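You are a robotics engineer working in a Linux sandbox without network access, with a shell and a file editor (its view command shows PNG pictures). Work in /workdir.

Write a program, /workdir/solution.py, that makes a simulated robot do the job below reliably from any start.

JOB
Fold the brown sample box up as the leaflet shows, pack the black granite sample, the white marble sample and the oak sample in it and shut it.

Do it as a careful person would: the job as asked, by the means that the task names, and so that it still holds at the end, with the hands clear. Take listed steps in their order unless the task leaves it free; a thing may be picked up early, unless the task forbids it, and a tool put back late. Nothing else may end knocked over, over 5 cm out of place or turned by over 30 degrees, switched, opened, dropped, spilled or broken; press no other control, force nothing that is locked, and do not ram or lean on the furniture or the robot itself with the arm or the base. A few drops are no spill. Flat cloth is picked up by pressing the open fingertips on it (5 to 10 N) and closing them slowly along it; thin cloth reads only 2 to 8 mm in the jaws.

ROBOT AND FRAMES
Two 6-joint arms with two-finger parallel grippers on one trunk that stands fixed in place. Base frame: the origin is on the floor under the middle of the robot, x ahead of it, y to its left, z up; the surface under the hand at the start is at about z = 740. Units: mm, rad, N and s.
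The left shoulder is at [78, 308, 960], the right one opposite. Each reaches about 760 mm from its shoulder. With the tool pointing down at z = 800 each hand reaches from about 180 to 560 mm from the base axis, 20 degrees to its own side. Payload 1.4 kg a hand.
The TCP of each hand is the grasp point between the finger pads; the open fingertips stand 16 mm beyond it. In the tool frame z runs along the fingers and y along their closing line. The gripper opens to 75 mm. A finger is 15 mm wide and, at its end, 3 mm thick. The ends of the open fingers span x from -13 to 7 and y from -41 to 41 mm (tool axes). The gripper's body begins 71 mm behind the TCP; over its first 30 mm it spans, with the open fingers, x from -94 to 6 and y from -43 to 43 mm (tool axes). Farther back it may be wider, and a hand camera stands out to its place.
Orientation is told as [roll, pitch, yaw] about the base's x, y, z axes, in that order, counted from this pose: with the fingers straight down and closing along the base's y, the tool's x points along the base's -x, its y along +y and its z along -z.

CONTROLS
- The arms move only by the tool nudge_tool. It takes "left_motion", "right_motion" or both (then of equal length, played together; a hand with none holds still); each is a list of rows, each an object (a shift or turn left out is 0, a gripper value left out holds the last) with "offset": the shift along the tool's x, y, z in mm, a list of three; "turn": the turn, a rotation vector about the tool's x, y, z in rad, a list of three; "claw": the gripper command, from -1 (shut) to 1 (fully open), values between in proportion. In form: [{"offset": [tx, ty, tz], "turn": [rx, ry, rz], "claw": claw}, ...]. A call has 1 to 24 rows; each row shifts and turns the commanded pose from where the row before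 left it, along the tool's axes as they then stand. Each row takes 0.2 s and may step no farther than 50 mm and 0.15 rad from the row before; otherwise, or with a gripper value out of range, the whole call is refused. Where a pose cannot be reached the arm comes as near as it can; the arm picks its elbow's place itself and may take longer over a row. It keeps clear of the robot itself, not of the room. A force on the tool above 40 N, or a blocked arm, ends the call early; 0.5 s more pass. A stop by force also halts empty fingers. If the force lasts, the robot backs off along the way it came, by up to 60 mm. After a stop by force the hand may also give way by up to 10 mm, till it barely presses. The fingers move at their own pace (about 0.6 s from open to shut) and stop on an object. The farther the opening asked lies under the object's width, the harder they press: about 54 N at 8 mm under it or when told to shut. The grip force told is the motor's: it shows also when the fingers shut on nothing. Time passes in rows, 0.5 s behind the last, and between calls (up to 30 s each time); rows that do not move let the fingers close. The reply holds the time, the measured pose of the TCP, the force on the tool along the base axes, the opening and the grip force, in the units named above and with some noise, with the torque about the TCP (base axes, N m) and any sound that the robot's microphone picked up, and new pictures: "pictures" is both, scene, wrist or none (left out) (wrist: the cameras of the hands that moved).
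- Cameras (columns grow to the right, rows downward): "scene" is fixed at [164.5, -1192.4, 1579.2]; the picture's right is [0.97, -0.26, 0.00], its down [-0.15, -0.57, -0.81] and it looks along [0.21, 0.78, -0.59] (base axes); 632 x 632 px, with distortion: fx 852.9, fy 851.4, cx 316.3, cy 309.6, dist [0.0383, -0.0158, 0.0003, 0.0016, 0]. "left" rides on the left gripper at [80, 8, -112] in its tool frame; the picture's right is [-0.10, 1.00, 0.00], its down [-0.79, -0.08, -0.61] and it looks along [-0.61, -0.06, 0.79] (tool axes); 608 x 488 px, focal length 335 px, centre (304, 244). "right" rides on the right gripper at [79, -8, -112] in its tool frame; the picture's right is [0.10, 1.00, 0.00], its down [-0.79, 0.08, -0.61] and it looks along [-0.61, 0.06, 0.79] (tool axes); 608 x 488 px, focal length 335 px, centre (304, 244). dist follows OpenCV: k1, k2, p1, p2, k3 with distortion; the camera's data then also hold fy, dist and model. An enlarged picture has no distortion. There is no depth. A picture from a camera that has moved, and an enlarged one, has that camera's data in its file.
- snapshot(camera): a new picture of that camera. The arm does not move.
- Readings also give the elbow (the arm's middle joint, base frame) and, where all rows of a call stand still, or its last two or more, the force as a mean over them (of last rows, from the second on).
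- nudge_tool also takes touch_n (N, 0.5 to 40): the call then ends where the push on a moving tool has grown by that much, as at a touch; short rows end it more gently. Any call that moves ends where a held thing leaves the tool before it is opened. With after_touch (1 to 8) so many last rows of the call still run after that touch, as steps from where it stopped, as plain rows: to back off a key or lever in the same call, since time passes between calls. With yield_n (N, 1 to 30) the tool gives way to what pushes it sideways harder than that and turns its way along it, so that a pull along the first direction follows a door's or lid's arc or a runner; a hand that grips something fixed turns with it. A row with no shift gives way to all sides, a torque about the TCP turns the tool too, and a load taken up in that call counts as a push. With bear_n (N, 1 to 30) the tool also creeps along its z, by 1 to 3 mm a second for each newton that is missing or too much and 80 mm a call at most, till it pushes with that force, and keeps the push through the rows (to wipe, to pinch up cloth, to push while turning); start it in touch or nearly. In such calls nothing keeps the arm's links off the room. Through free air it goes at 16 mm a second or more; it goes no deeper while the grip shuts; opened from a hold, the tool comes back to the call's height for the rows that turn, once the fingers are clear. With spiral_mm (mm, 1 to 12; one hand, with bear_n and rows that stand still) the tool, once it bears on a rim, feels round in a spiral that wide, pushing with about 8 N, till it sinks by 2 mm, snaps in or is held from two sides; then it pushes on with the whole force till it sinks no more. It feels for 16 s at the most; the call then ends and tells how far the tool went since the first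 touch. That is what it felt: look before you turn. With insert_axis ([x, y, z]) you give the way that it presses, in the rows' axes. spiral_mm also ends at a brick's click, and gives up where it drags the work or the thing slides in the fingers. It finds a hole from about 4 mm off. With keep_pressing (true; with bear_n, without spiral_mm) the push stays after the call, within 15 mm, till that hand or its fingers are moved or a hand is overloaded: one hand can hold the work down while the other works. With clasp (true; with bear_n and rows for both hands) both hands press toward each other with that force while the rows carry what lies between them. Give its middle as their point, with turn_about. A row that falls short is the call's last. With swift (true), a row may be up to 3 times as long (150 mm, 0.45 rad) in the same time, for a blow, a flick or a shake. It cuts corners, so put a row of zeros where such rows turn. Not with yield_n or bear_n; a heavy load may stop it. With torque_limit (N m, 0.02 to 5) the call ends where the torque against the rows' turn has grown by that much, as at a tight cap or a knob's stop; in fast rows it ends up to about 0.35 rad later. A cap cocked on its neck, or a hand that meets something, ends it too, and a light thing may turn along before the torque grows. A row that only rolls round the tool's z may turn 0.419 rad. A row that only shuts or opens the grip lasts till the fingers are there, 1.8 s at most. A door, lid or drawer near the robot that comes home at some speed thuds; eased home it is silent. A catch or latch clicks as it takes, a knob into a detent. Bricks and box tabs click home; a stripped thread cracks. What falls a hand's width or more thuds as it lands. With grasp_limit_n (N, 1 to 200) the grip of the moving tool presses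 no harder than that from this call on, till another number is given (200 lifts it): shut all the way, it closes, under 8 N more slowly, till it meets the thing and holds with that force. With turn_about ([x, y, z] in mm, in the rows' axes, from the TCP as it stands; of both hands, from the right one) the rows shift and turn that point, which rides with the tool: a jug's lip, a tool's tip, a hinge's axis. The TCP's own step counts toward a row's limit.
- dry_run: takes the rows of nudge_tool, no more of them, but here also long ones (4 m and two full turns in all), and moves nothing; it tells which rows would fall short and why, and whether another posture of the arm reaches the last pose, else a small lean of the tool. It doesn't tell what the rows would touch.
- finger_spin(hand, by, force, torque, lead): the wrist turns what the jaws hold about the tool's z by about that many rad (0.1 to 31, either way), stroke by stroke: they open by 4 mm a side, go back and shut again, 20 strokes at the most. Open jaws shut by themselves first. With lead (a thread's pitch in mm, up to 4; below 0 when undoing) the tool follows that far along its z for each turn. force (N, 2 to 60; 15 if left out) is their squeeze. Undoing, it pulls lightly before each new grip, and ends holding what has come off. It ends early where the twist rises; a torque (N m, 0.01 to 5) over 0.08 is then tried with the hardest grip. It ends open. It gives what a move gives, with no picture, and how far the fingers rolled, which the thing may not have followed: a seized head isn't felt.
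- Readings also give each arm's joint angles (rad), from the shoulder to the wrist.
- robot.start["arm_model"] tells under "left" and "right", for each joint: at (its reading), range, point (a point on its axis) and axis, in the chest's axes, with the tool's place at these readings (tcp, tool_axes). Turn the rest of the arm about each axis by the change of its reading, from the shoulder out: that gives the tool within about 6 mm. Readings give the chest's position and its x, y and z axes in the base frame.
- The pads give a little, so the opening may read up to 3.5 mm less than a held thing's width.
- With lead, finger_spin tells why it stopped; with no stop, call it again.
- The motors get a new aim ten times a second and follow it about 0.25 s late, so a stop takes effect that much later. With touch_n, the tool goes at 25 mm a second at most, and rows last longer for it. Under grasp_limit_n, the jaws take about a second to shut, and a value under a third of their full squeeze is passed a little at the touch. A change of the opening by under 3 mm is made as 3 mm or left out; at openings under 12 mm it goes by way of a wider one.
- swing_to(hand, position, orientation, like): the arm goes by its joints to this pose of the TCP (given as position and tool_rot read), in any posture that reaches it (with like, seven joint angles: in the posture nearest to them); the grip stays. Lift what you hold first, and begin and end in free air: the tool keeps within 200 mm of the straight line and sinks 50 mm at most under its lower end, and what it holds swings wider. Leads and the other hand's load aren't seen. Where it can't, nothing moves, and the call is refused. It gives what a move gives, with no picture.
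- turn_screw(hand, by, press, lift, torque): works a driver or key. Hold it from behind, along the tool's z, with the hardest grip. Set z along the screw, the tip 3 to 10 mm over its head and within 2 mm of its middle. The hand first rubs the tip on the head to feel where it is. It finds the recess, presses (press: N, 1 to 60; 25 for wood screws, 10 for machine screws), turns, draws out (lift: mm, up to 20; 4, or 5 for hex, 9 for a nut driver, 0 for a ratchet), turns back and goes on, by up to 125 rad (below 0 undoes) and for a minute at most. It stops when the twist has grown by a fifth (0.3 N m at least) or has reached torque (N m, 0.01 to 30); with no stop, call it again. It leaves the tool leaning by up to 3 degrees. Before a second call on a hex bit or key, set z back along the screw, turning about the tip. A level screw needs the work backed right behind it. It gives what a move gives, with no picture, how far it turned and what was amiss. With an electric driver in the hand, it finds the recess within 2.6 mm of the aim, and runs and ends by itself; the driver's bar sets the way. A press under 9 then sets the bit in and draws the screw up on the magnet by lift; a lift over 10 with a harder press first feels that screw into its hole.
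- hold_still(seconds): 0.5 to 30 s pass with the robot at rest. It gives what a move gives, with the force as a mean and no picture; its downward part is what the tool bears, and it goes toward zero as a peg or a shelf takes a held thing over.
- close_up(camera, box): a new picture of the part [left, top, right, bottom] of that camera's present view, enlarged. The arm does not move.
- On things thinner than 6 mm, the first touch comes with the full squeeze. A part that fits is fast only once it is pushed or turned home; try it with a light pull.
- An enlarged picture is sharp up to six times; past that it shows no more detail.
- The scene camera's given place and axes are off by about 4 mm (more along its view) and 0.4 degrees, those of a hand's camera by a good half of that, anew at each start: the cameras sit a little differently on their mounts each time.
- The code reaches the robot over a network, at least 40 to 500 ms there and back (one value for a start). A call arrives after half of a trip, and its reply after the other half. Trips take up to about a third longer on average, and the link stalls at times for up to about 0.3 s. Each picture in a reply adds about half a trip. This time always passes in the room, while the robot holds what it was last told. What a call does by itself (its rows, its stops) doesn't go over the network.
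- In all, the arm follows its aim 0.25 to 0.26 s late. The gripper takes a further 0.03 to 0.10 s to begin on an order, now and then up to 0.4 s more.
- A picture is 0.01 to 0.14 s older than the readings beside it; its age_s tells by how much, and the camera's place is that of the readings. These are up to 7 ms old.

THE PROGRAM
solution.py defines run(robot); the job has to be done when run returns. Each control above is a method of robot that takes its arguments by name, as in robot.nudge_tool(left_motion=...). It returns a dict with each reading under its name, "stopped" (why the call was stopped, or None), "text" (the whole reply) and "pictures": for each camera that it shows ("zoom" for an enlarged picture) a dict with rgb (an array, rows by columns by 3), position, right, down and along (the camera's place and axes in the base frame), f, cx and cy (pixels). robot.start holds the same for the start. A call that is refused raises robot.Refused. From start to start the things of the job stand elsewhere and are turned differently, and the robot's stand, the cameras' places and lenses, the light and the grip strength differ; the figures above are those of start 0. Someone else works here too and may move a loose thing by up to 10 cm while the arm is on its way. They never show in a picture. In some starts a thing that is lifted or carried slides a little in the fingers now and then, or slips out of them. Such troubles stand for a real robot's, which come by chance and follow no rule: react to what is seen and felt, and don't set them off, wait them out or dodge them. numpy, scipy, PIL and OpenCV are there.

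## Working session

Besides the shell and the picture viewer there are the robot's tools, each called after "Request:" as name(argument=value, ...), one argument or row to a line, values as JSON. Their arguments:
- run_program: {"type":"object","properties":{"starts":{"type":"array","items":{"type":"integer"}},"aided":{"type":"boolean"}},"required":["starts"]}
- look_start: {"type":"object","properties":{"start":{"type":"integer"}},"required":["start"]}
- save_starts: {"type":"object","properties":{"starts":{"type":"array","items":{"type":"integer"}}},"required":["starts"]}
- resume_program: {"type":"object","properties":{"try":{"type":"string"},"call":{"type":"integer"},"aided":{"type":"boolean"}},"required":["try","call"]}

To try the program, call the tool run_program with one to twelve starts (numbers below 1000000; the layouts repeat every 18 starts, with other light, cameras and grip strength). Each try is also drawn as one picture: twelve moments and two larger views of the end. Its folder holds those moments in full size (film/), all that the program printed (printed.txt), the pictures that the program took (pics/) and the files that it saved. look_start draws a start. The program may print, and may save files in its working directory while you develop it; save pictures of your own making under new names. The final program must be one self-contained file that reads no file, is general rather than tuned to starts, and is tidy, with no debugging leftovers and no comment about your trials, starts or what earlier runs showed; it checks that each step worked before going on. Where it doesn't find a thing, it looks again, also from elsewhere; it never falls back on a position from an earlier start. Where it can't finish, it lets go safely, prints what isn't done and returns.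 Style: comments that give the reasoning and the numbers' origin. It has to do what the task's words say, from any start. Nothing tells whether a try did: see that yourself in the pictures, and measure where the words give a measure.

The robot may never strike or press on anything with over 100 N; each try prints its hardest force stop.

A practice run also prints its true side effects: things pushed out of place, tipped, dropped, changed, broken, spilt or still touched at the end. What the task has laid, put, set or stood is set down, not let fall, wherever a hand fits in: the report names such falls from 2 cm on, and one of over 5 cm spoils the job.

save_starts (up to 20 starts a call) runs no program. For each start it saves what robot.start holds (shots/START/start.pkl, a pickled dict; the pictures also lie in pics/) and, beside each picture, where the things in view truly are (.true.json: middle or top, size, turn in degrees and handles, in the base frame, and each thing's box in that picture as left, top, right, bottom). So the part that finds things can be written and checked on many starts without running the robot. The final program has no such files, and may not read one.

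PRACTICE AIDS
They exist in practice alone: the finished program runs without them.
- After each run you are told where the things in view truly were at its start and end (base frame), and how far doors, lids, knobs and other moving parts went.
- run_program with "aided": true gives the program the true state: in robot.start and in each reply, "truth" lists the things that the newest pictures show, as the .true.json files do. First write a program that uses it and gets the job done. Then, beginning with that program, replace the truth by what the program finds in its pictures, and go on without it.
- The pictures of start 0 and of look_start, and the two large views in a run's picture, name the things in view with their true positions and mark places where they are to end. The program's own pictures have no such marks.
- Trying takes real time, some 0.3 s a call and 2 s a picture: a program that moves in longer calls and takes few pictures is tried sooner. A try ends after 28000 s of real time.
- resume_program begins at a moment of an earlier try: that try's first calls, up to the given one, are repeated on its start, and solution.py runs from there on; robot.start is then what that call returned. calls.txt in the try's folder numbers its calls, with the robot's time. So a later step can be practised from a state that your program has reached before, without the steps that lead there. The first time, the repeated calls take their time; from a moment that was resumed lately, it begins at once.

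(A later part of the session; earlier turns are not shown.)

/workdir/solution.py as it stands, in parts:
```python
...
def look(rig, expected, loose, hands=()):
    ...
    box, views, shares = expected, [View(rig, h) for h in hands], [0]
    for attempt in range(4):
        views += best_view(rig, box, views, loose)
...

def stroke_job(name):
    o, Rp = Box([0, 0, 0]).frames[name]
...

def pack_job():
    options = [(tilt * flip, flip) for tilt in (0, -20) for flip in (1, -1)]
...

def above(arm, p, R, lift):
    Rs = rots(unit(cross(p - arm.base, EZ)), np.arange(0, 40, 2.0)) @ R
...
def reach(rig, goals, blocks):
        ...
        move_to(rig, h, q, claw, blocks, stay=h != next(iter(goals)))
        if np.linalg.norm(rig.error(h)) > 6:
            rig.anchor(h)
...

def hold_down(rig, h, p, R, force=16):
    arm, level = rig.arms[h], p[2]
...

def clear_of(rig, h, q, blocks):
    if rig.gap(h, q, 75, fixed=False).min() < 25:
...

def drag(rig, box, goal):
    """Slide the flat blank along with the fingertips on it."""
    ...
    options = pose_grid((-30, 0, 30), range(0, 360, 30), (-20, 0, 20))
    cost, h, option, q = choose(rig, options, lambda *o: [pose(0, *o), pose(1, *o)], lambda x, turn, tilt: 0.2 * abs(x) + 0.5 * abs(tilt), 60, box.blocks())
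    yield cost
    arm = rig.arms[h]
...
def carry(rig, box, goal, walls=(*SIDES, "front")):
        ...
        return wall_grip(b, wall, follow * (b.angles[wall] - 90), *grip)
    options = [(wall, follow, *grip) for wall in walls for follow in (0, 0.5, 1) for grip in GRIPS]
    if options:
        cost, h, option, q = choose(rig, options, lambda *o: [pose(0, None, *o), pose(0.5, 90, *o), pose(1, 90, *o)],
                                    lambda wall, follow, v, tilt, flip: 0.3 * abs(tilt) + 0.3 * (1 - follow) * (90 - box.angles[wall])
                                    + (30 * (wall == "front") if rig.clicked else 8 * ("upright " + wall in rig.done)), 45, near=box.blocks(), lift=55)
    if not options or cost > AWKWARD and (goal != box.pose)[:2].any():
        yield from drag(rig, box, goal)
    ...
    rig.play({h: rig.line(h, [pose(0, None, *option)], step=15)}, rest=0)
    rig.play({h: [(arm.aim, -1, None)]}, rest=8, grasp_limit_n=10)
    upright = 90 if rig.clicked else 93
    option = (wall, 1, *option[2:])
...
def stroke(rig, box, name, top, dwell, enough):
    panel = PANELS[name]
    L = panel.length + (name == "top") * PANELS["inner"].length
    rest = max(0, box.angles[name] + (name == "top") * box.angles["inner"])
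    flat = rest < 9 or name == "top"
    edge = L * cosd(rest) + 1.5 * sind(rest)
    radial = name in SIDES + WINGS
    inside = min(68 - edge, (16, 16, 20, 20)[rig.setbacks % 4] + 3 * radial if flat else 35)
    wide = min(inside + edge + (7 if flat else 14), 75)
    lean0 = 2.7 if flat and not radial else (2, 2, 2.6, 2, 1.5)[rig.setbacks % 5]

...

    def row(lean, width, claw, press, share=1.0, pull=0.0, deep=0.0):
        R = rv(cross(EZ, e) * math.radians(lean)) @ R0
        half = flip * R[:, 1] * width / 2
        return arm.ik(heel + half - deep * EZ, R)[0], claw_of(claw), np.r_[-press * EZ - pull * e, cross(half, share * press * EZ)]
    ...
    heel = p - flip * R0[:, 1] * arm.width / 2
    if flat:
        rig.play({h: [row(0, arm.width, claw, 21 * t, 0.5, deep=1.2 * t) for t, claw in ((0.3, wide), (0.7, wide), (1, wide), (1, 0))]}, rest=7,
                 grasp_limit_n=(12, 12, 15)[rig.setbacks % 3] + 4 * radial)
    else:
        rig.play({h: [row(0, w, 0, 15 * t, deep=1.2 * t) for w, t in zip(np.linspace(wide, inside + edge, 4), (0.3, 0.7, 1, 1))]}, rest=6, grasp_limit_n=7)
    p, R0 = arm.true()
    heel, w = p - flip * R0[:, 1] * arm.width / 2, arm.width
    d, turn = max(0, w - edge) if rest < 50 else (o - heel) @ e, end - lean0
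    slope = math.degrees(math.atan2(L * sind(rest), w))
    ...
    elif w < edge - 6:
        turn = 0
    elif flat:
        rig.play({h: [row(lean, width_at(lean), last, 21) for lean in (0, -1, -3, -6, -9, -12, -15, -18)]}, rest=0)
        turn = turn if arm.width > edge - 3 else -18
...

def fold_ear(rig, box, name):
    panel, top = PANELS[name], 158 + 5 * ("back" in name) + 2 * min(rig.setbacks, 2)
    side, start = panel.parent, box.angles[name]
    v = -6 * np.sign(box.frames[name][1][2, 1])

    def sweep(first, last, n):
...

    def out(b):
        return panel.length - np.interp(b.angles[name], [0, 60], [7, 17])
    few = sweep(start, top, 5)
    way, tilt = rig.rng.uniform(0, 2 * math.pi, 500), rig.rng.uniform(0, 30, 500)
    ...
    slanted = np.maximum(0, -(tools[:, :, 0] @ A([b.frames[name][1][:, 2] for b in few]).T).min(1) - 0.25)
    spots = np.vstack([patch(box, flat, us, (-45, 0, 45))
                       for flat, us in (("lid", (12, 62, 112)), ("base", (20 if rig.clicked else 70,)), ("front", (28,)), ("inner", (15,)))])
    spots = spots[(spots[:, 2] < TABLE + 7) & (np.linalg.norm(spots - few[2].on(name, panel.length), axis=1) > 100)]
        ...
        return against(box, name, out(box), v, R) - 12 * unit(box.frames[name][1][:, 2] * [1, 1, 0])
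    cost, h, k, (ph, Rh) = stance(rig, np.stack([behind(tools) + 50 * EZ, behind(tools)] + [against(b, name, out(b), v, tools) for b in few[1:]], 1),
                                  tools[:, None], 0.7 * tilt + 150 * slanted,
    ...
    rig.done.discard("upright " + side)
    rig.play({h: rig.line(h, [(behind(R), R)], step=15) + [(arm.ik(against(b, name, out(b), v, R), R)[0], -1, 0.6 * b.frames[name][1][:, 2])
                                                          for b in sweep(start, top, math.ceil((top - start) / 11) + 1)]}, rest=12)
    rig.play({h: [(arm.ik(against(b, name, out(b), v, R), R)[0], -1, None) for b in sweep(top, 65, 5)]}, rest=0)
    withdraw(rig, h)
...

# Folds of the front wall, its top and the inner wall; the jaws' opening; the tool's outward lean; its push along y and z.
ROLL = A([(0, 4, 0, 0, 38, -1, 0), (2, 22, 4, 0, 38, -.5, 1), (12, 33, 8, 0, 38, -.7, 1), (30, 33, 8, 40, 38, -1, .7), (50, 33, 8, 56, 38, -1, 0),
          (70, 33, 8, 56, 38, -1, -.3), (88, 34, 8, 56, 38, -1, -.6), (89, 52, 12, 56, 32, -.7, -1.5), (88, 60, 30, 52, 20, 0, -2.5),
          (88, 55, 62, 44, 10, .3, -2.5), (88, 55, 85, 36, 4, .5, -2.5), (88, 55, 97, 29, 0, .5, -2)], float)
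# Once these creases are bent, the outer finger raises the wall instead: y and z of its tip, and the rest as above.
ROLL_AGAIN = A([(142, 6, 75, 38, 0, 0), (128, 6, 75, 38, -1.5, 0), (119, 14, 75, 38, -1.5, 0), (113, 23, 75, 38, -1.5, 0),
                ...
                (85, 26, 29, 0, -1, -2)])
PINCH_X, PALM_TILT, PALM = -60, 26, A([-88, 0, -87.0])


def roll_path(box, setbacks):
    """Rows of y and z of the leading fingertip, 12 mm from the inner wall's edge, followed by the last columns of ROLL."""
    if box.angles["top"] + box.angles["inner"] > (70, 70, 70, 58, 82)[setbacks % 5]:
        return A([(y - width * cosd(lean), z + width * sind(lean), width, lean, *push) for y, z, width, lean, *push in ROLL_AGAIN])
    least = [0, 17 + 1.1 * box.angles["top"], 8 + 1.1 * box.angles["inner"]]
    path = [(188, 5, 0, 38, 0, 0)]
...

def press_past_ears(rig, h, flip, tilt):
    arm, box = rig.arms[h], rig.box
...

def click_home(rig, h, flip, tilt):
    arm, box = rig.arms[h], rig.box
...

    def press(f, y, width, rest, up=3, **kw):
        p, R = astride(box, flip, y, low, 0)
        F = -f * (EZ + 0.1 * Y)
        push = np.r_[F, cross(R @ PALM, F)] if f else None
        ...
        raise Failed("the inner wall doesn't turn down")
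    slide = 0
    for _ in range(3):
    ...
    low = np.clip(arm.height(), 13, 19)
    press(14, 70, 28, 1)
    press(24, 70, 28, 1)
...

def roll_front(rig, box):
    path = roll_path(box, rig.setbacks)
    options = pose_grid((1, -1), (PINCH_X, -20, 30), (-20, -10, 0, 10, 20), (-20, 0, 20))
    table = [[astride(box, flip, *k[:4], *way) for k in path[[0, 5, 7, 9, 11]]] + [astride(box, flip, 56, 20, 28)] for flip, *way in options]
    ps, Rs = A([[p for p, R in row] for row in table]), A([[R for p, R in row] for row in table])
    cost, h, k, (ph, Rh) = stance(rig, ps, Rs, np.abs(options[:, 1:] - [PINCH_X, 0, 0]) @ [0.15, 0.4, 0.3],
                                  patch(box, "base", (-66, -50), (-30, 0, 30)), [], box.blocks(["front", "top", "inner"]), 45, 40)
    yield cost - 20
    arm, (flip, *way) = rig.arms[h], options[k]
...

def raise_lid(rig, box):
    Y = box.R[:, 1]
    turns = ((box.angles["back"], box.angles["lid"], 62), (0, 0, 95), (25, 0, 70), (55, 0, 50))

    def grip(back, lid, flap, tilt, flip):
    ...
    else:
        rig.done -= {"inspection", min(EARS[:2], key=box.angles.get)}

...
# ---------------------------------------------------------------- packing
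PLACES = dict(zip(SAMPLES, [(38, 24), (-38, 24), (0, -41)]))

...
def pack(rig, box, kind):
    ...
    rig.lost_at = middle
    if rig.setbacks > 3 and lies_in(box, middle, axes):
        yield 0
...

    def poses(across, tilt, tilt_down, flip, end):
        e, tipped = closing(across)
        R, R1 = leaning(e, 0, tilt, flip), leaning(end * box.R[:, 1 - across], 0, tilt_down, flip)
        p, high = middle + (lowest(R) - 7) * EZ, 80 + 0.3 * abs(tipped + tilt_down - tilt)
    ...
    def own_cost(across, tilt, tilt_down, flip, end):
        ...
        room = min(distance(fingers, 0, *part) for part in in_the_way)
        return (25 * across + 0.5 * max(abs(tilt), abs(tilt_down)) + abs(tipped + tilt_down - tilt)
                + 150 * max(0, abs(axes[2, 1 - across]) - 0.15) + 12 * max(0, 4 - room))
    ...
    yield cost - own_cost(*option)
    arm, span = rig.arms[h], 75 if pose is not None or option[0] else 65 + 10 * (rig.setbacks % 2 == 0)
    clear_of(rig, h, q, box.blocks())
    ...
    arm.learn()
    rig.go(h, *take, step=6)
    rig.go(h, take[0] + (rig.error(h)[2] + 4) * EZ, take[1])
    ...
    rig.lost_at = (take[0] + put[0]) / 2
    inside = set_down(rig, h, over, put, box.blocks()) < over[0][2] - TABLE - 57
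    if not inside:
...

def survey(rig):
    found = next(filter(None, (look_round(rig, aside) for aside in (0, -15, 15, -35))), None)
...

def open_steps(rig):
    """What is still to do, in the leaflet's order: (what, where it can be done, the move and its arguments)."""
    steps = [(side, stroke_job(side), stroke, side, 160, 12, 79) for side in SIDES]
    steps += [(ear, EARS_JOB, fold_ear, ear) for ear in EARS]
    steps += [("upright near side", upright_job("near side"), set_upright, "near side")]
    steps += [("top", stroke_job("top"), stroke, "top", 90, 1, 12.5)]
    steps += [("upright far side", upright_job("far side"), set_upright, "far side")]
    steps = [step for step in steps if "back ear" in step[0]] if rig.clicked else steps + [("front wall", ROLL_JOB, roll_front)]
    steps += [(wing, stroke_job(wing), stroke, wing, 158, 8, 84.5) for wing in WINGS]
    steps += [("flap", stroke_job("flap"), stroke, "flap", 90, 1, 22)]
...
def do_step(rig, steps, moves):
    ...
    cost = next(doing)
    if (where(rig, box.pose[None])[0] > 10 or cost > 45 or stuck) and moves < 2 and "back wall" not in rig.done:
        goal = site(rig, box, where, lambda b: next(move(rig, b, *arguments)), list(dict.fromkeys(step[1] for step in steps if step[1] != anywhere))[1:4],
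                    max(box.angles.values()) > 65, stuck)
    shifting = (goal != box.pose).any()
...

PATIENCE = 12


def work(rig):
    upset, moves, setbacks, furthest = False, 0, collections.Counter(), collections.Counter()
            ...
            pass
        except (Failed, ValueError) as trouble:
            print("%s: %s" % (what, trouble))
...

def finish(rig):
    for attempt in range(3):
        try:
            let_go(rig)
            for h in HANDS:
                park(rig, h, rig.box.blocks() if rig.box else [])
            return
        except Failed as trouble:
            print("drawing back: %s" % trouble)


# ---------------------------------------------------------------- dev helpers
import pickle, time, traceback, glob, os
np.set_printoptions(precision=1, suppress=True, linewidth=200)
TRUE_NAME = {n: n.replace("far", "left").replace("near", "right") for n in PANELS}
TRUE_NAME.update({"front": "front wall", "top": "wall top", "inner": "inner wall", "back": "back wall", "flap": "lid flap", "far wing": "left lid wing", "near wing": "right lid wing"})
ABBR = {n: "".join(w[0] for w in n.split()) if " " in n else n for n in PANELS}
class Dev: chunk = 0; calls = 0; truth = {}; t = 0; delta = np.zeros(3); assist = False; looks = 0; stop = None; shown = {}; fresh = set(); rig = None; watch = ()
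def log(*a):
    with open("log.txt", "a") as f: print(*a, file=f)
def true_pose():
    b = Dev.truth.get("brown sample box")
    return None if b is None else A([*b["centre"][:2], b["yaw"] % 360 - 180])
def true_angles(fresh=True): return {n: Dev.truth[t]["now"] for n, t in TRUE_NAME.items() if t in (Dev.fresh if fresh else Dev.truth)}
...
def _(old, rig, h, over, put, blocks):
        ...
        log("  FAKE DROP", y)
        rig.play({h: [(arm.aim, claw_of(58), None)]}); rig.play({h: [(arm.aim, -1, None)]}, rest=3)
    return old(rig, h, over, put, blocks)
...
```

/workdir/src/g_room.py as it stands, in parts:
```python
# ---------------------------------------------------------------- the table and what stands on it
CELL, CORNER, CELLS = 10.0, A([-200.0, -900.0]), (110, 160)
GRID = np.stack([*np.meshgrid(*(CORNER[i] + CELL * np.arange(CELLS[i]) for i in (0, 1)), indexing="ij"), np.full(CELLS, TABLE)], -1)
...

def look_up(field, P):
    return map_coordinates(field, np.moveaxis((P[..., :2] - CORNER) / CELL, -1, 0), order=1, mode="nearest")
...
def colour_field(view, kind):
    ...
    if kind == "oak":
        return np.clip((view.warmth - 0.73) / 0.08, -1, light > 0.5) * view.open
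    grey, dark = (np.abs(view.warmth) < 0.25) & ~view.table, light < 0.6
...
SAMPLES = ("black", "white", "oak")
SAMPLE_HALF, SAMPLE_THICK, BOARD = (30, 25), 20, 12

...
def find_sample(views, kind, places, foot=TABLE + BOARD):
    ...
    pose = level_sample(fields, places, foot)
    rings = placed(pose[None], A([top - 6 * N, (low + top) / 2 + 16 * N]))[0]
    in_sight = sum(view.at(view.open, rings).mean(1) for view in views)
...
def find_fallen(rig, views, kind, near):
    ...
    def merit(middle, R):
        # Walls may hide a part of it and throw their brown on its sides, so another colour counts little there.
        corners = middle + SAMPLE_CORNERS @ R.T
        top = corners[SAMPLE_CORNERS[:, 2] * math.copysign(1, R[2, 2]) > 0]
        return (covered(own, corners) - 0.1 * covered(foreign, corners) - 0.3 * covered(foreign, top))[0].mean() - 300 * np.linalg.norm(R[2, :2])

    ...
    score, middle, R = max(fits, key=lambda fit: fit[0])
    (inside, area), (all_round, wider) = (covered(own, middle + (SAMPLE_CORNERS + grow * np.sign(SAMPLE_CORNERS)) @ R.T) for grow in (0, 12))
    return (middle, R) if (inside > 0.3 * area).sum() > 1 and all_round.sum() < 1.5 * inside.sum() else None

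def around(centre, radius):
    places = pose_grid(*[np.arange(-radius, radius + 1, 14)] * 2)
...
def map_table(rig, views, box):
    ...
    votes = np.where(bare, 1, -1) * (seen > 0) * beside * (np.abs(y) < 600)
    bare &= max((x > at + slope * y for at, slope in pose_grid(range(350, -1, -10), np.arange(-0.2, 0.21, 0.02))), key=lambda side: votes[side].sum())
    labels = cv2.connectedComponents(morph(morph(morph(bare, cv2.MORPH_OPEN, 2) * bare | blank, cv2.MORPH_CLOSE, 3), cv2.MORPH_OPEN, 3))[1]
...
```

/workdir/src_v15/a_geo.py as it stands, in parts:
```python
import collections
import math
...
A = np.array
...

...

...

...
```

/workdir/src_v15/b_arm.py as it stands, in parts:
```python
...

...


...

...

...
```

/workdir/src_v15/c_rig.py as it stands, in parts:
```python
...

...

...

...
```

```bash
cd /workdir && cp -r src src_v16 && python3 - <<'E'
exec(open('dev/ed.py').read())
sub('a','import collections','''"""Fold the sample box, pack the three samples and shut it.

The leaflet's folds are: side walls up, four ears in, front wall up and rolled over the front ears till its tabs click,
back wall and lid up, the lid's wings and flap in, lid down. Three facts shape the program:

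- The arms' readings are degrees off and the joints are soft. So the arms are first calibrated on the flat blank, whose
  outline is known, and every command has friction and the wanted push added to it.
- A crease keeps only about 0.6 of what it is bent beyond 12.5 degrees. So each one is folded far past square.
- The box is light and slides, and someone may move things. So a jointed model of it is fitted to the hand cameras'
  pictures before and after each move, and a step is repeated till it is seen to be done.

Lengths are in mm, forces in N, joint angles in rad and all other angles in degrees.
"""
import collections''')
sub('a','DOWN = np.diag([-1.0, 1.0, -1.0])','DOWN = np.diag([-1.0, 1.0, -1.0])  # the tool\'s axes with the fingers straight down')
sub('b','''def dot(a, b):
    return (a * b).sum(-1)


''','')
sub('a','def cross(a, b):','''def dot(a, b):
    return (a * b).sum(-1)


def cross(a, b):''')
doc('a','def rots','A stack of rotation matrices.')
doc('a','def pose_grid','All combinations of the ranges, one a row.')

# ---- arm
cut('b','ROLL_OFFSET, HAND, TIP','class Arm','''ROLL_OFFSET, HAND = 44.0, 182.3
TIP = 16.0  # the fingertips beyond the TCP
# This arm's joints act as springs (N m a rad) with dry friction, which grows with the torque that they bear. Friction
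# and droop are given as the angle by which a joint at rest trails its command.
KP = A([80, 80, 80, 10, 10, 10.0])
STICK = np.radians([0.35, 0.5, 0.45, 0.8, 0.8, 0.75])
STICK_PER_NM = np.radians([0, 0.09, 0.09, 0.38, 0.2, 0])
DROOP = np.radians([0, -0.1, 0, 0, 0, 0])
# What the motors' readings don't show but the hand cameras do: play in the gears, and sag for each N m.
BACKLASH = np.radians([0.14, 0.05, 0.04, 0.06, 0.10, 0.09])
SAG = np.radians([0, 0.08, 0.1, 0.25, 0.3, 0.1])
MASS = A([1.5, 1.0, 0.45, 0.4, 0.8])  # kg, estimated from the links' size; calibrate() scales the sag that they give
# The arm as spheres (x, y, z from the fingertips in the tool's axes, radius), sized from pictures of it.
LINK_RADII = A([36.0] * 5 + [46] + [40] + [35] * 5 + [45] + [38, 36, 36])
HAND_BALLS = A([[-44, 0, -181, 34], [-44, 0, -151, 30], [-44, 0, -121, 30]]
               + [[x, y, -94, 13] for x in (-84, -45, -4) for y in (-31, 0, 31)]
               + [[5, 3, -133, 10], [30, 5, -132, 8], [55, 7, -131, 8], [84, 8, -133, 18]], float)
FINGER_BALLS = A([[0, 1, -4, 4], [-4, 2, -16, 8], [-12, 3, -36, 13], [-6, 8, -64, 13], [-36, 8, -60, 14], [-62, 9, -73, 11],
                  [-84, 9, -76, 10]], float)


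''')
sub('b','self.lim[2, 0] = 0.45','self.lim[2, 0] = 0.45  # the elbow is straight at FORE_BEND and could flip there')
note('b','self.cal, self.cast = np.zeros(21)',"cal: 6 joint offsets, the camera's shift and turn, 3 factors of sag, the stand's shift and turn. cast: see colour_cast().")
sub('b','self.lag = np.zeros(6)','self.lag = np.zeros(6)  # where each joint stands within its play')
doc('b','def resync',"Start afresh from the readings, as the robot does after a stop. aim is where the joints are wanted, cmd what they are told.")
doc('b','def ik','Joint readings that truly give this pose, and how far (rad) they keep from their limits (below 0: out of reach).')
doc('b','def read','Take over the readings of a reply.')
sub('b','        flex = 0.4 * SAG * torque\n','        flex = 0.4 * SAG * torque  # the links give under a push, though less than under their own weight\n')
note('b','self.way = np.clip(self.way','Friction opposes the way a joint last went; 0.06 degrees the other way count as a reversal.')

# ---- rig
sub('c','TABLE = 740.0','TABLE = 740.0  # given; calibrate() refers all heights to the table as the cameras see it')
sub('c','PACE = A([400, 400, 400, 300, 250, 250])','PACE = A([400, 400, 400, 300, 250, 250])  # about how far the hand goes for a rad of each joint')
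doc('c','class Failed',"A step didn't work: let go, look and try again.")
doc('c','class Moved',"The thing isn't where the move was planned for: plan it again.")
doc('c','class Rig','Both arms, and what is known of the room and of the job.')
note('c','self.samples, self.loose, self.done =','Poses of the samples yet to be taken; creases that may have moved since the last look, with their ranges; finished steps.')
doc('c','def play','Move the hands together. tracks: hand -> list of (joints, claw, push), one a row; the last is held for rest more rows.')
note('c','for parts in range(1, 99)','A row may step 50 mm and 0.15 rad, and a call has 24 rows at most.')
note('c','row = re.search(r"in row','A card edge that slides on a pad is taken for a lost load. Go on from that row; the caller checks the jaws.')
note('c','out = np.minimum(out, (np.sqrt','The margins here and below are those at which the robot\'s own guard cuts a move short (dry_run tells them).')
doc('c','def travel','Take an arm to a posture through free air, by the first route that the robot finds no fault with.')
note('c','if claw < arm.claw and self.gap',"The robot's guard goes by the opening that the jaws have when a call begins.")
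doc('c','def error','How far the fingertips are held off their aim. The joints are springs, so this is the sense of touch.')

# ---- box
sub('d','CARD = 3.0\n','CARD = 3.0\n# The blank\'s die line, measured in pictures of it; the near half mirrors the far one.\n')
cut('d','for _name, (_parent','class Panel','''SHAPES |= {name.replace("far", "near"): (parent.replace("far", "near"), (-at[0], at[1]), (-out[0], out[1]),
                                         [(-x, y) for x, y in outline[::-1]])
           for name, (parent, at, out, outline) in SHAPES.items() if "far" in name}


''')
note('d','LATCHED = {','The folds that the tabs hold once they are in their slots.')

# ---- vision
note('e','# Corners of a finger','XX'); sub('e','# XX\n','')
doc('e','def move','Shift the camera and turn it about the fingertips.')
sub('e','''    def place(self):
        super().place()''','''    def place(self):
        """Also sort the pixels, by ratios of colours, which shade and exposure leave alone: the card is brown, the table grey-green."""
        super().place()''')
sub('e','tab = name == "inner" and n[0] > 0.9 and 33.5 < abs(v) < 67','tab = name == "inner" and n[0] > 0.9 and 33.5 < abs(v) < 67  # the two tabs stand out by 3.2 mm')
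doc('e','def half_planes','Eight lines (a, b, c) with a u + b v + c < 0 inside an outline.')
doc('e','def lineage','The creases between a panel and the base.')
sub('e','MOVES_WITH = A([[crease in lineage(name) for crease in NAMES] for name in NAMES])','MOVES_WITH = A([[crease in lineage(name) for crease in NAMES] for name in NAMES])  # [panel, crease]')
doc('e','class Edges','The edge points of some panels (a mask) as a view should show them. backed: more card lies behind, not the table.')
doc('e','def noise','In pixels: card against card makes a faint edge.')
sub('e','    ray = A([-sind(20), 0, cosd(20)])\n','    ray = A([-sind(20), 0, cosd(20)])  # tool axes; the fingers hide the picture from 35 degrees on\n')
sub('e','''        self.seen = ~covered & ~(crease & self.backed) & (view.at(view.open, self.P + 3 * aside) > 0) & (view.at(view.open, self.P - 3 * aside) > 0)''',
'''        self.seen = ~covered & ~(crease & self.backed) & view.at(view.open, A([self.P + 3 * aside, self.P - 3 * aside])).all(0)''')

# ---- survey
note('f','def rest_pose','Only the hand cameras are used: things in the room can hide the table from the scene camera.')
doc('f','def high_views','Four pictures from shoulder height that cover the table in front of an arm and inward of it.')
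note('f','beyond = [block(',"What stands behind the blank isn't mapped yet, so the arm keeps out of there up to the leaflet's height.")
sub('f','FLAT = np.r_[np.full(3, 1e-3), np.full(len(NAMES), 1e-3)]','FLAT = np.full(3 + len(NAMES), 1e-3)  # a spread for refine() that holds the box as it is')
note('f','reverse = np.r_[Box(first)',"The blank's middle lies 67.5 mm behind that of its base.")
note('f','CAL_SIGMA = np.r_','How far each part of Arm.cal may be off: together they make the stated few mm and 2 to 6 degrees at the fingers.')
doc('f','def calibrate',"Fit both arms' joint offsets, sag and camera mounts, and the blank's pose, to where the blank puts the cameras.\nThe fingertips in the pictures tie each camera to its hand. Gives the blank and the views that agree with the fit.")
sub('f','''    fit = least_squares(misfit, np.r_[rig.arms["left"].cal, rig.arms["right"].cal, 0, 0, 0], loss="soft_l1", f_scale=2.0, x_scale''','''    fit = least_squares(misfit, np.r_[rig.arms["left"].cal, rig.arms["right"].cal, 0, 0, 0],
                        loss="soft_l1", f_scale=2.0, x_scale''')

# ---- room
note('g','CELL, CORNER, CELLS =',"A map of the table's plane, wider than the arms reach.")
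note('g','return np.clip((view.warmth - 0.73)','Oak is warmer than the card and than the pale board under the samples; so is card in deep shade.')
sub('g','SAMPLE_HALF, SAMPLE_THICK, BOARD = (30, 25), 20, 12','SAMPLE_HALF, SAMPLE_THICK, BOARD = (30, 25), 20, 12  # tiles of 60 x 50 x 20 mm on a board 12 mm thick')
note('g','rings = placed(pose[None]','It counts as found if a ring just inside its edge has its colour and a ring outside has not.')
note('g',"# Walls may hide a part of it and throw",'XX'); sub('g','        # XX\n','')
sub('g','''        return (covered(own, corners) - 0.1 * covered(foreign, corners) - 0.3 * covered(foreign, top))[0].mean() - 300 * np.linalg.norm(R[2, :2])''',
'''        fit = covered(own, corners) - 0.1 * covered(foreign, corners) - 0.3 * covered(foreign, top)
        return fit[0].mean() - 300 * np.linalg.norm(R[2, :2])  # lying flat is likelier, by a tenth of its face''')
note('g','(inside, area), (all_round, wider)','Two pictures must show its colour within the silhouette, and little of it all round.')
doc('g','def around','Places (x, y) for level_sample() within a circle.')
note('g','labels = cv2.connectedComponents(morph(morph','The table is the patch that the blank lies on. It is convex, so what is missing from it is hidden by a thing.')
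sub('g','''    bare &= max((x > at + slope * y for at, slope in pose_grid(range(350, -1, -10), np.arange(-0.2, 0.21, 0.02))), key=lambda side: votes[side].sum())''',
'''    bare &= max((x > at + slope * y for at, slope in pose_grid(range(350, -1, -10), np.arange(-0.2, 0.21, 0.02))),
                key=lambda side: votes[side].sum())''')
sub('g','''    labels = cv2.connectedComponents(morph(morph(morph(bare, cv2.MORPH_OPEN, 2) * bare | blank, cv2.MORPH_CLOSE, 3), cv2.MORPH_OPEN, 3))[1]''',
'''    patches = morph(morph(bare, cv2.MORPH_OPEN, 2) * bare | blank, cv2.MORPH_CLOSE, 3)
    labels = cv2.connectedComponents(morph(patches, cv2.MORPH_OPEN, 3))[1]''')

# ---- track
note('h','SLACK = np.r_[1.5','How far a calibrated camera may still be off (shift, turn): in the room, and from its own fingers.')
doc('h','def spread_of',"For refine(): how far the box's pose and each crease may be off.")
note('h','wide = [name for name in loose','First the pose, from the panels that are about where they were; then crease by crease; then all of it together.')
doc('h','def look','Find out how the box stands after a move that should have left it as expected.\nThe hands named take a picture from where they are; up to four more are taken from elsewhere, till the fit is good and sure.')
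note('h','if attempt and np.mean(shares) < 0.85',"A poor fit may come from a crease that wasn't meant to move.")
note('h','if outline_share(view, box) < 0.7 and not rig.rechecked',"If the box isn't there, look for it. Found unmoved, it was only this picture that was poor: then go ahead the next time.")

# ---- stance
doc('k','def strain','Cost of arm postures: joints near their limits, a nearly straight elbow, and little room to the body, the table and the panels.\nAll costs are on one scale, on which a degree of needless tilt counts about 0.5. They rise steeply where a move would fail.')
sub('k','AWKWARD = 100','AWKWARD = 100  # a move that costs more is out of reach')
doc('k','def choose','The cost, the hand, the option and the postures that strain an arm least. poses and cost are functions of an option.\nWith lift, the hand must also be able to stand that high over the first and the last pose.')

# ---- site
note('l','def footprint',"The arms can't work all round the box, so it is slid to where each fold can be made. A job gives the cost of such places.")
doc('l','def footprint','Points every 30 mm round all panels.')
doc('l','def site','The pose of the box, not far from its present one, from which a job (and if cheaply, the later ones) is best done.\nOn its way the box stays on the table and clear of other things. effort gives the exact cost of the move for a box; turn tells whether the box can be turned; elsewhere asks for a change of place.')
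note('l','EARS_JOB = both_hands','Ranges of x, y and turn; the range of the turn shifts with x and y by the last two numbers (degrees a mm).')
E
./mk.sh; awk 'length>140 {print FILENAME":"FNR": "length}' src/[a-w]*.py
```

```text
src/c_rig.py:130: 153
src/c_rig.py:144: 145
src/e_vis.py:240: 142
src/f_survey.py:126: 146
src/g_room.py:127: 141
src/h_track.py:46: 147
src/k_stance.py:62: 141
src/m_moves.py:59: 156
src/m_moves.py:93: 151
src/m_moves.py:159: 144
src/m_moves.py:162: 155
src/m_moves.py:186: 154
src/m_moves.py:210: 141
src/m_moves.py:215: 149
src/m_moves.py:235: 146
src/m_moves.py:325: 141
src/w_flow.py:67: 154
```

```bash
cd /workdir && python3 - <<'E'
exec(open('dev/ed.py').read())
sub('c','''            gaps = [out, distance(C[..., 6:, :], r[6:], *PLATE) - 25, distance(''','''            gaps = [out, distance(C[..., 6:, :], r[6:], *PLATE) - 25,
                    distance(''')
sub('c','''            via = np.clip(start + t * (goal - start) + self.rng.normal(0, spread, (60, 6)), arm.lim[:, 0] + 0.1, arm.lim[:, 1] - 0.1)''',
'''            via = np.clip(start + t * (goal - start) + self.rng.normal(0, spread, (60, 6)), *(arm.lim + [0.1, -0.1]).T)''') if False else None
E
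for x in c_rig.py:130 c_rig.py:144 e_vis.py:240 f_survey.py:126 g_room.py:127 h_track.py:46 k_stance.py:62; do true; done; awk 'length>140 {print FILENAME":"FNR":"$0}' src/[a-l]*.py
```

```text
src/c_rig.py:130:        return self.leaflet + [block([x, y, TABLE + 16], [30, 25, 16], Rz(turn)) for x, y, turn in self.samples.values() if "back wall" not in self.done]
src/e_vis.py:240:    R = rots(EZ, rng.uniform(0, 360, n)) @ rots(EY, steepest * rng.uniform(0, 1, n) ** 0.5) @ rots(EZ, rng.uniform(0, 360, n)) @ DOWN @ Ry(20)
src/f_survey.py:126:CAL_SIGMA = np.r_[np.radians([0.7, 1, 1, 2.2, 2, 2]), 2.3, 2.3, 2.3, np.radians([0.25] * 3), 0.5, 0.7, 0.7, 2.7, 2.7, 2.7, np.radians([0.45] * 3)]
src/g_room.py:127:    (inside, area), (all_round, wider) = (covered(own, middle + (SAMPLE_CORNERS + grow * np.sign(SAMPLE_CORNERS)) @ R.T) for grow in (0, 12))
src/h_track.py:46:        box = max((box.folded(dict(zip(names, each))) for each in angles), key=lambda b: agreement(views, b, MOVES_WITH[:, NAMES.index(names[0])]))
src/k_stance.py:62:        hold = (footing + 0.3 * np.abs(tilt))[holds] + strain(rig, mate.name, qh[holds], room[holds], hold_width, [*blocks, *near], press=16)
```

```bash
cd /workdir && python3 - <<'E'
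exec(open('dev/ed.py').read())
sub('c','''        return self.leaflet + [block([x, y, TABLE + 16], [30, 25, 16], Rz(turn)) for x, y, turn in self.samples.values() if "back wall" not in self.done]''',
'''        samples = [] if "back wall" in self.done else self.samples.values()
        return self.leaflet + [block([x, y, TABLE + 16], [30, 25, 16], Rz(turn)) for x, y, turn in samples]''')
sub('e','''    R = rots(EZ, rng.uniform(0, 360, n)) @ rots(EY, steepest * rng.uniform(0, 1, n) ** 0.5) @ rots(EZ, rng.uniform(0, 360, n)) @ DOWN @ Ry(20)''',
'''    side, slant, roll = rng.uniform(0, 1, (3, n))
    R = rots(EZ, 360 * side) @ rots(EY, steepest * slant ** 0.5) @ rots(EZ, 360 * roll) @ DOWN @ Ry(20)''')
sub('f','np.radians([0.25] * 3), 0.5, 0.7, 0.7,','np.radians([0.25] * 3),\n                  0.5, 0.7, 0.7,')
sub('g','''    (inside, area), (all_round, wider) = (covered(own, middle + (SAMPLE_CORNERS + grow * np.sign(SAMPLE_CORNERS)) @ R.T) for grow in (0, 12))''',
'''    inside, area = covered(own, middle + SAMPLE_CORNERS @ R.T)
    all_round = covered(own, middle + (SAMPLE_CORNERS + 12 * np.sign(SAMPLE_CORNERS)) @ R.T)[0]''')
sub('h','''        box = max((box.folded(dict(zip(names, each))) for each in angles), key=lambda b: agreement(views, b, MOVES_WITH[:, NAMES.index(names[0])]))''',
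'''        moving = MOVES_WITH[:, NAMES.index(names[0])]
        box = max((box.folded(dict(zip(names, each))) for each in angles), key=lambda b: agreement(views, b, moving))''')
sub('k','''        hold = (footing + 0.3 * np.abs(tilt))[holds] + strain(rig, mate.name, qh[holds], room[holds], hold_width, [*blocks, *near], press=16)''',
'''        hold = strain(rig, mate.name, qh[holds], room[holds], hold_width, [*blocks, *near], press=16)
        hold = hold + (footing + 0.3 * np.abs(tilt))[holds]''')

# ---- small moves
doc('m','def above','A pose lifted by so much, and tipped outward as little as is needed to reach it: the wrist can\'t point down from high up.')
note('m','if np.linalg.norm(rig.error(h)) > 6:','Friction accounts for 3 mm or so; more means that the robot\'s commanded pose is no longer the one reckoned here.')
doc('m','def hold_down','Pin the card to the table. The push stays on till the hand is moved; it keeps well under the robot\'s stop at 40 N.')
doc('m','def clear_of','Park the other arm if it is near any of these postures.')
note('m','def drag(rig','Each move from here on is a generator: it plans, yields its cost, and only then acts. So do_step() can ask what it would cost with the box elsewhere.')
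doc('m','def drag','Slide the flat blank along with the fingertips on it: the pads grip card better than the table does.')
sub('m','''    cost, h, option, q = choose(rig, options, lambda *o: [pose(0, *o), pose(1, *o)], lambda x, turn, tilt: 0.2''','''    cost, h, option, q = choose(rig, options, lambda *o: [pose(0, *o), pose(1, *o)],
                                lambda x, turn, tilt: 0.2''')
sub('m','''    options = [(wall, follow, *grip) for wall in walls for follow in (0, 0.5, 1) for grip in GRIPS]
''','''
    def own_cost(wall, follow, v, tilt, flip):
        # follow: how much of the wall's lean the jaws take on. A wall that still wants setting upright is preferred.
        return (0.3 * abs(tilt) + 0.3 * (1 - follow) * (90 - box.angles[wall])
                + (30 * (wall == "front") if rig.clicked else 8 * ("upright " + wall in rig.done)))
    options = [(wall, follow, *grip) for wall in walls for follow in (0, 0.5, 1) for grip in GRIPS]
''')
cut('m','                                    lambda wall, follow, v, tilt, flip: 0.3','    if not options or cost','''                                    own_cost, 45, near=box.blocks(), lift=55)
''')
sub('m','rest=8, grasp_limit_n=10)\n    upright','rest=8, grasp_limit_n=10)  # gently: it is only card\n    upright')

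# ---- stroke
doc('m','def stroke','''Fold a panel further with one hand, up to the angle top; hold it there for dwell seconds; it is done once it rests at enough.
No finger gets under card that lies flat. So one finger (the heel) stands on the blank inside the crease, the other closes on the panel's cut edge, and the hand rolls back over the heel, which lifts the edge. What the crease keeps of that gives the next stroke a better hold, till the edge slides up the pad and the closing jaws double the panel over. Each failure changes the heel's place, the lean and the squeeze a little.''')
sub('m','''    L = panel.length + (name == "top") * PANELS["inner"].length
''','''    L = panel.length + (name == "top") * PANELS["inner"].length  # the wall's narrow top is worked by the inner wall's edge
''')
sub('m','''    edge = L * cosd(rest) + 1.5 * sind(rest)
''','''    edge = L * cosd(rest) + CARD / 2 * sind(rest)  # how far outside the crease the edge stands
''')
note('m','radial = name in SIDES + WINGS',"Where the jaws close along the arm, the wrist is too stiff to settle on both fingers: the lean must be right by itself.")
note('m','lean0 = 2.7 if flat',"The heel stands on 3 mm of card and the outer finger just over the table: about 2 degrees at this opening.")
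sub('m','''    def row(lean, width, claw, press, share=1.0, pull=0.0, deep=0.0):
''','''    def row(lean, width, claw, press, share=1.0, pull=0.0, deep=0.0):
        """The hand rolled about the heel, which bears this share of the press; pull keeps the heel from sliding outward."""
''')
note('m','    if flat:','The heel holds by friction (about 0.6), so it presses harder than the jaws squeeze.')
sub('m','''        rig.play({h: [row(0, arm.width, claw, 21 * t, 0.5, deep=1.2 * t) for t, claw in ((0.3, wide), (0.7, wide), (1, wide), (1, 0))]}, rest=7,
                 grasp_limit_n''','''        rig.play({h: [row(0, arm.width, claw, 21 * t, 0.5, deep=1.2 * t) for t, claw in ((0.3, wide), (0.7, wide), (1, wide), (1, 0))]},
                 rest=7, grasp_limit_n''')
sub('m','''(0.3, 0.7, 1, 1))]}, rest=6, grasp_limit_n=7)''','''(0.3, 0.7, 1, 1))]},
                 rest=6, grasp_limit_n=7)''')
note('m','d, turn = max(0, w - edge)',"Heel, crease and edge make a triangle with two fixed sides, d and L. It gives the jaws' opening at each lean, and at last.")
sub('m','''        turn = 0
''','''        turn = 0  # the edge has slipped under the finger
''')
note('m','rig.play({h: [row(lean, width_at(lean), last, 21) for lean in (0, -1','Slowly at first, while the finger has only the lowest millimetre of its pad on the edge.')

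# ---- ears
doc('m','def fold_ear','Sweep an ear round its upright crease with the shut fingers, while the other hand pins the box down.\nFrom about 160 degrees it springs back to square. The back ears go farther: the back wall would jam on one that stands out.')
sub('m','''    v = -6 * np.sign(box.frames[name][1][2, 1])
''','''    v = -6 * np.sign(box.frames[name][1][2, 1])  # below the middle, to bend the side wall less
''')
sub('m','''    def out(b):
''','''    def out(b):
        """How far from the crease the fingers push: at first with the longest lever, then safely off the edge."""
''')
cut('m','    cost, h, k, (ph, Rh) = stance(rig, np.stack([behind(tools)','    yield cost','''    path = np.stack([behind(tools) + 50 * EZ, behind(tools)] + [against(b, name, out(b), v, tools) for b in few[1:]], 1)
    cost, h, k, (ph, Rh) = stance(rig, path, tools[:, None], 0.7 * tilt + 150 * slanted, spots,
                                  box.blocks([name, side]), box.blocks() + few[-1].blocks())
''')
cut('m','    rig.play({h: rig.line(h, [(behind(R), R)], step=15) + [(arm.ik','    rig.play({h: [(arm.ik(against(b, name, out(b), v, R), R)[0], -1, None)','''    # An ear takes about 0.6 N, which would hold the soft wrist back by 3 mm.
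    rig.play({h: rig.line(h, [(behind(R), R)], step=15)
              + [(arm.ik(against(b, name, out(b), v, R), R)[0], -1, 0.6 * b.frames[name][1][:, 2])
                 for b in sweep(start, top, math.ceil((top - start) / 11) + 1)]}, rest=12)
''')

# ---- roll
note('m','# Folds of the front wall, its top','XX'); sub('m','# XX\n','# The front wall is rolled over in one sweep. The leading fingertip gets under the raised inner wall, lifts the front wall\n# by it, and turns it down inside, while the jaws open so that the other finger ends outside the front wall.\n')
cut('m','PINCH_X, PALM_TILT, PALM =','\n\ndef roll_path','''# Tilted by 26 degrees along the wall, the gripper comes down on the wall's top with its palm (tool axes, from the fingertips).
# The fingers pinch 60 mm off the wall's middle, so that the palm bears between the two tabs.
PINCH_X, PALM_TILT, PALM = -60, 26, A([-88, 0, -87.0])
''')
doc('m','def press_past_ears',"Press the inner wall down over the front ears, whose corners stand proud while the side walls lean outward.\nIt gives way all at once. The arm is a spring of 0.34 N a mm, so a push that is in proportion to the fingertips' height can't throw them on the table. Before each harder push the hand eases off, which lets a caught ear spring back.")
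doc('m','def click_home',"Pinch the double wall and press on its top till the tabs are heard to drop into their slots.")
sub('m','''    def press(f, y, width, rest, up=3, **kw):
''','''    def press(f, y, width, rest, up=3, **kw):
        """Bear on the palm with the force f, or lift it by up, with the jaws' middle at y."""
''')
note('m','    slide = 0',"Tilt the tool. Friction on the card holds it back along the wall, and then the palm would land on the side wall.")
note('m','    press(14, 70, 28, 1)',"Flatten the top under the palm. The jaws then open a little, for the wall's friction on the outer finger would lock it.")
note('m','    for attempt in range(4):',"The tabs scrape over the base, so the palm lets up while the jaws shut. At 9.4 mm the jaws hold them over their slots without clamping them; opening to 22 mm lets tabs that went too far slide back.")
doc('m','def roll_front','Raise the front wall, roll it over the front ears and click it home, while the other hand pins the base down.')
note('m','    yield cost - 20','Two hands so close together always cost about 20.')
sub('m','''    table = [[astride(box, flip, *k[:4], *way) for k in path[[0, 5, 7, 9, 11]]] + [astride(box, flip, 56, 20, 28)] for flip, *way in options]''',
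'''    table = [[astride(box, flip, *k[:4], *way) for k in path[[0, 5, 7, 9, 11]]] + [astride(box, flip, 56, 20, 28)]
             for flip, *way in options]''')
cut('m','ROLL = A([','# Once these creases','''ROLL = A([(0, 4, 0, 0, 38, -1, 0), (2, 22, 4, 0, 38, -.5, 1), (12, 33, 8, 0, 38, -.7, 1), (30, 33, 8, 40, 38, -1, .7),
          (50, 33, 8, 56, 38, -1, 0), (70, 33, 8, 56, 38, -1, -.3), (88, 34, 8, 56, 38, -1, -.6), (89, 52, 12, 56, 32, -.7, -1.5),
          (88, 60, 30, 52, 20, 0, -2.5), (88, 55, 62, 44, 10, .3, -2.5), (88, 55, 85, 36, 4, .5, -2.5), (88, 55, 97, 29, 0, .5, -2)])
''')
note('m','least = [0, 17 + 1.1','Creases that are already bent give way sooner.')

# ---- lid
doc('m','def raise_lid',"Fold the back wall up, with the lid on it, while the other hand pins the base down.\nThe hand lifts the lid by its flap till the crease keeps it off the table; then it gets under the lid and pushes it upright. It springs back to about 36 degrees, which leaves the box open for packing.")
sub('m','(25, 0, 70), (55, 0, 50))\n','(25, 0, 70), (55, 0, 50))  # back wall, lid, flap\n')
sub('m','''        rig.done -= {"inspection", min(EARS[:2], key=box.angles.get)}''','''        rig.done -= {"inspection", min(EARS[:2], key=box.angles.get)}  # only a back ear can be in its way
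        raise Failed("the back wall doesn't come up")''')

# ---- pack
note('n','PLACES = dict','Side by side on the floor (box frame), with room for the fingers and clear of where the wings and the flap come down.')
doc('n','def pack',"Take a sample by its edges, set it down on the box's floor, and see that it lies there.\nOne that isn't at its known pose has been moved or has fallen; it is sought, and may lie tipped or in the box.")
note('n','if rig.setbacks > 3 and lies_in',"One that has fallen into the box, where the fingers can't get at it, is packed all the same.")
sub('n','''    def poses(across, tilt, tilt_down, flip, end):
''','''    def poses(across, tilt, tilt_down, flip, end):
        """Over the sample, at it, over its place and at that. At 80 mm it clears the 48 mm walls even if it slides in the jaws."""
''')
note('n','return (25 * across + 0.5','Across its length the jaws have only 7 mm to spare on either side. It should come down level, and the fingers need room.')
note('n','arm, span = rig.arms[h], 75','Beside a fallen sample there may be little room, so every other try is made with the jaws less wide.')
note('n','    rig.go(h, *take, step=6)','Down till the fingertips touch what it lies on, and 4 mm up again, so that the sample bears first when it is set down.')
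note('n','inside = set_down(rig, h, over, put','Stopped more than a sample\'s thickness early, it stands on something: then it is taken back.')

# ---- flow
doc('w','def survey','Find the blank, the leaflet, the free part of the table and the samples; a sample not found here is sought when it is its turn.')
doc('w','def open_steps',"What is still to do: (what, where it can be done, the move and its arguments).\nThe order is the leaflet's, but the lid's wings and flap are creased while the lid still has the table under it.")
note('w','steps = [(side, stroke_job(side)','The ears stop a side wall at 138 degrees; held there for 12 s, it rests at about 81.')
note('w','steps += [("top", stroke_job("top")','A first bend in the top of the front wall lifts the inner wall\'s edge enough for a fingertip.')
note('w','steps += [(wing, stroke_job(wing)',"The wings must rest square to go down inside the side walls. The flap is only half folded: its spring against the front wall is what holds the lid shut.")
sub('w','''        goal = site(rig, box, where, lambda b: next(move(rig, b, *arguments)), list(dict.fromkeys(step[1] for step in steps if step[1] != anywhere))[1:4],
                    max(box.angles.values()) > 65, stuck)''','''        later = list(dict.fromkeys(step[1] for step in steps if step[1] != anywhere))[1:4]
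        goal = site(rig, box, where, lambda b: next(move(rig, b, *arguments)), later, max(box.angles.values()) > 65, stuck)''')
note('w','if (where(rig, box.pose[None])[0] > 10',"The box is moved if its place is poor or the step keeps failing there, twice in a row at most, and no more once the lid is up.")
sub('w','PATIENCE = 12','PATIENCE = 12  # tries of one step without any gain')
doc('w','def work','Do the open steps one by one. After a mishap, let go and look at the box before anything else.')
cut('w','def finish',None,'''def finish(rig):
    """Let go and take both hands clear of the table."""
    for _ in range(3):
        try:
            let_go(rig)
            for h in HANDS:
                park(rig, h, rig.box.blocks() if rig.box else [])
            return
        except Failed as trouble:
            print("drawing back: %s" % trouble)


def run(robot):
    rig = Rig(robot)
    try:
        survey(rig)
        work(rig)
        print("The box is folded, packed and shut.")
    except Exception as trouble:  # whatever it was, the hands must not stay on the box
        undone = [step[0] for step in open_steps(rig)] if rig.box else ["all of it"]
        print("Gave up: %s. Not done: %s." % (trouble, ", ".join(undone)))
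    finish(rig)
''')
sub('w','except (Failed, ValueError) as trouble:','except (Failed, ValueError, cv2.error) as trouble:  # the last two: a fit or a plan that finds nothing to work on')
E
./mk.sh; awk 'length>140 {print FILENAME":"FNR":"$0}' src/[a-w]*.py; cat dev/sm.sh; python3 -m pyflakes solution.py 2>&1 | head
```

```text
src/m_moves.py:212:    rig.play({h: [row(turn, x, x, 10) for x in np.linspace(arm.width, wide, 4)[1:]] + [row(lean, wide, wide, 4) for lean in np.linspace(turn, 0, 4)[1:]]},
src/m_moves.py:241:                       for flat, us in (("lid", (12, 62, 112)), ("base", (20 if rig.clicked else 70,)), ("front", (28,)), ("inner", (15,)))])
#!/bin/bash
# smoke several layouts, two at a time; show sites and dear choices
cd /workdir; export OMP_NUM_THREADS=1
echo $@ | tr ' ' '\n' | xargs -P2 -I{} python3 dev/smoke.py {} >/dev/null
for n in $@; do echo "== $n"; awk '/^STEP/{s=$2" "$3" "$4} /site|FAILED|Error|END/{print s":"$0} /stance|choose/{if($3>30)print s":"$0}' /tmp/smoke/$n/log.txt | sed 's/  */ /g; s/ call.*: / : /' | cut -c1-150; done
python3.13: No module named pyflakes
```

```bash
cd /workdir && python3 - <<'E'
exec(open('dev/ed.py').read())
sub('m','''[1:]] + [row(lean, wide, wide, 4) for lean in np.linspace(turn, 0, 4)[1:]]},
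             rest=0, grasp_limit_n=200)''','''[1:]]
              + [row(lean, wide, wide, 4) for lean in np.linspace(turn, 0, 4)[1:]]}, rest=0, grasp_limit_n=200)''')
sub('m','''    spots = np.vstack([patch(box, flat, us, (-45, 0, 45))
                       for flat, us in (("lid", (12, 62, 112)), ("base", (20 if rig.clicked else 70,)), ("front", (28,)), ("inner", (15,)))])''',
'''    flats = {"lid": (12, 62, 112), "base": (20 if rig.clicked else 70,), "front": (28,), "inner": (15,)}
    spots = np.vstack([patch(box, flat, us, (-45, 0, 45)) for flat, us in flats.items()])''')
sub('x','claw_of(58)','claw_of(arm.width + 9)')
E
cat > dev/e.py <<'E'


def run(robot):
    global PATIENCE
    PATIENCE = 7
    Dev.stop = lambda what: Dev.t > 2100
    rng = np.random.default_rng(int(robot.start["pictures"]["left"]["rgb"].sum()))
    Dev.drop = rng.choice([0, 1, 1, 1, 2]), rng.uniform(35, 150)
    dev_run(robot)
E
echo 'cd /workdir; cat src/[a-w]_*.py > solution.py; python3 -c "import ast;ast.parse(open(\"solution.py\").read())"; wc -l solution.py' > fin.sh; chmod +x fin.sh
./mk.sh; dev/sm.sh 3 8 | tail -22
```

```text
far front ear: site [ 349.3 -182.8 -16.9] [ 359.3 -172.8 -6.9] [8, 16] [0, 0, 0]
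far front ear: stance left 34
far front ear: stance left 81
far front ear: site [ 359. -174.2 -6.9] [ 359. -174.2 -6.9] [16, 16] [0, 0, 64]
near front ear: stance left 47
near front ear: site [ 359.7 -173.3 -6.7] [ 359.7 -183.3 -11.7] [17, 7] [0, 0, 80]
near front ear: stance left 34
front wall : stance left 945
front wall : stance left 219
front wall : stance left 117
front wall : stance left 57
front wall : stance left 72
front wall : stance left 153
front wall : site [ 356.8 -181.7 -11.4] [ 316.8 -201.7 11.1] [78, 10] [0, 0, 0]
front wall : stance left 55
front wall : stance left 55
front wall : stance left 205
front wall : site [ 317.6 -202.4 11.1] [ 317.6 -202.4 11.1] [11, 11] [0, 0, 0]
back wall : stance right 35
back wall : stance right 35
back wall : site [ 318.9 -196.8 9.9] [328.9 -76.8 2.4] [509, 10] [10, 10, 10]
lid call 601:END real 68 sim 1174 cpu 68
```

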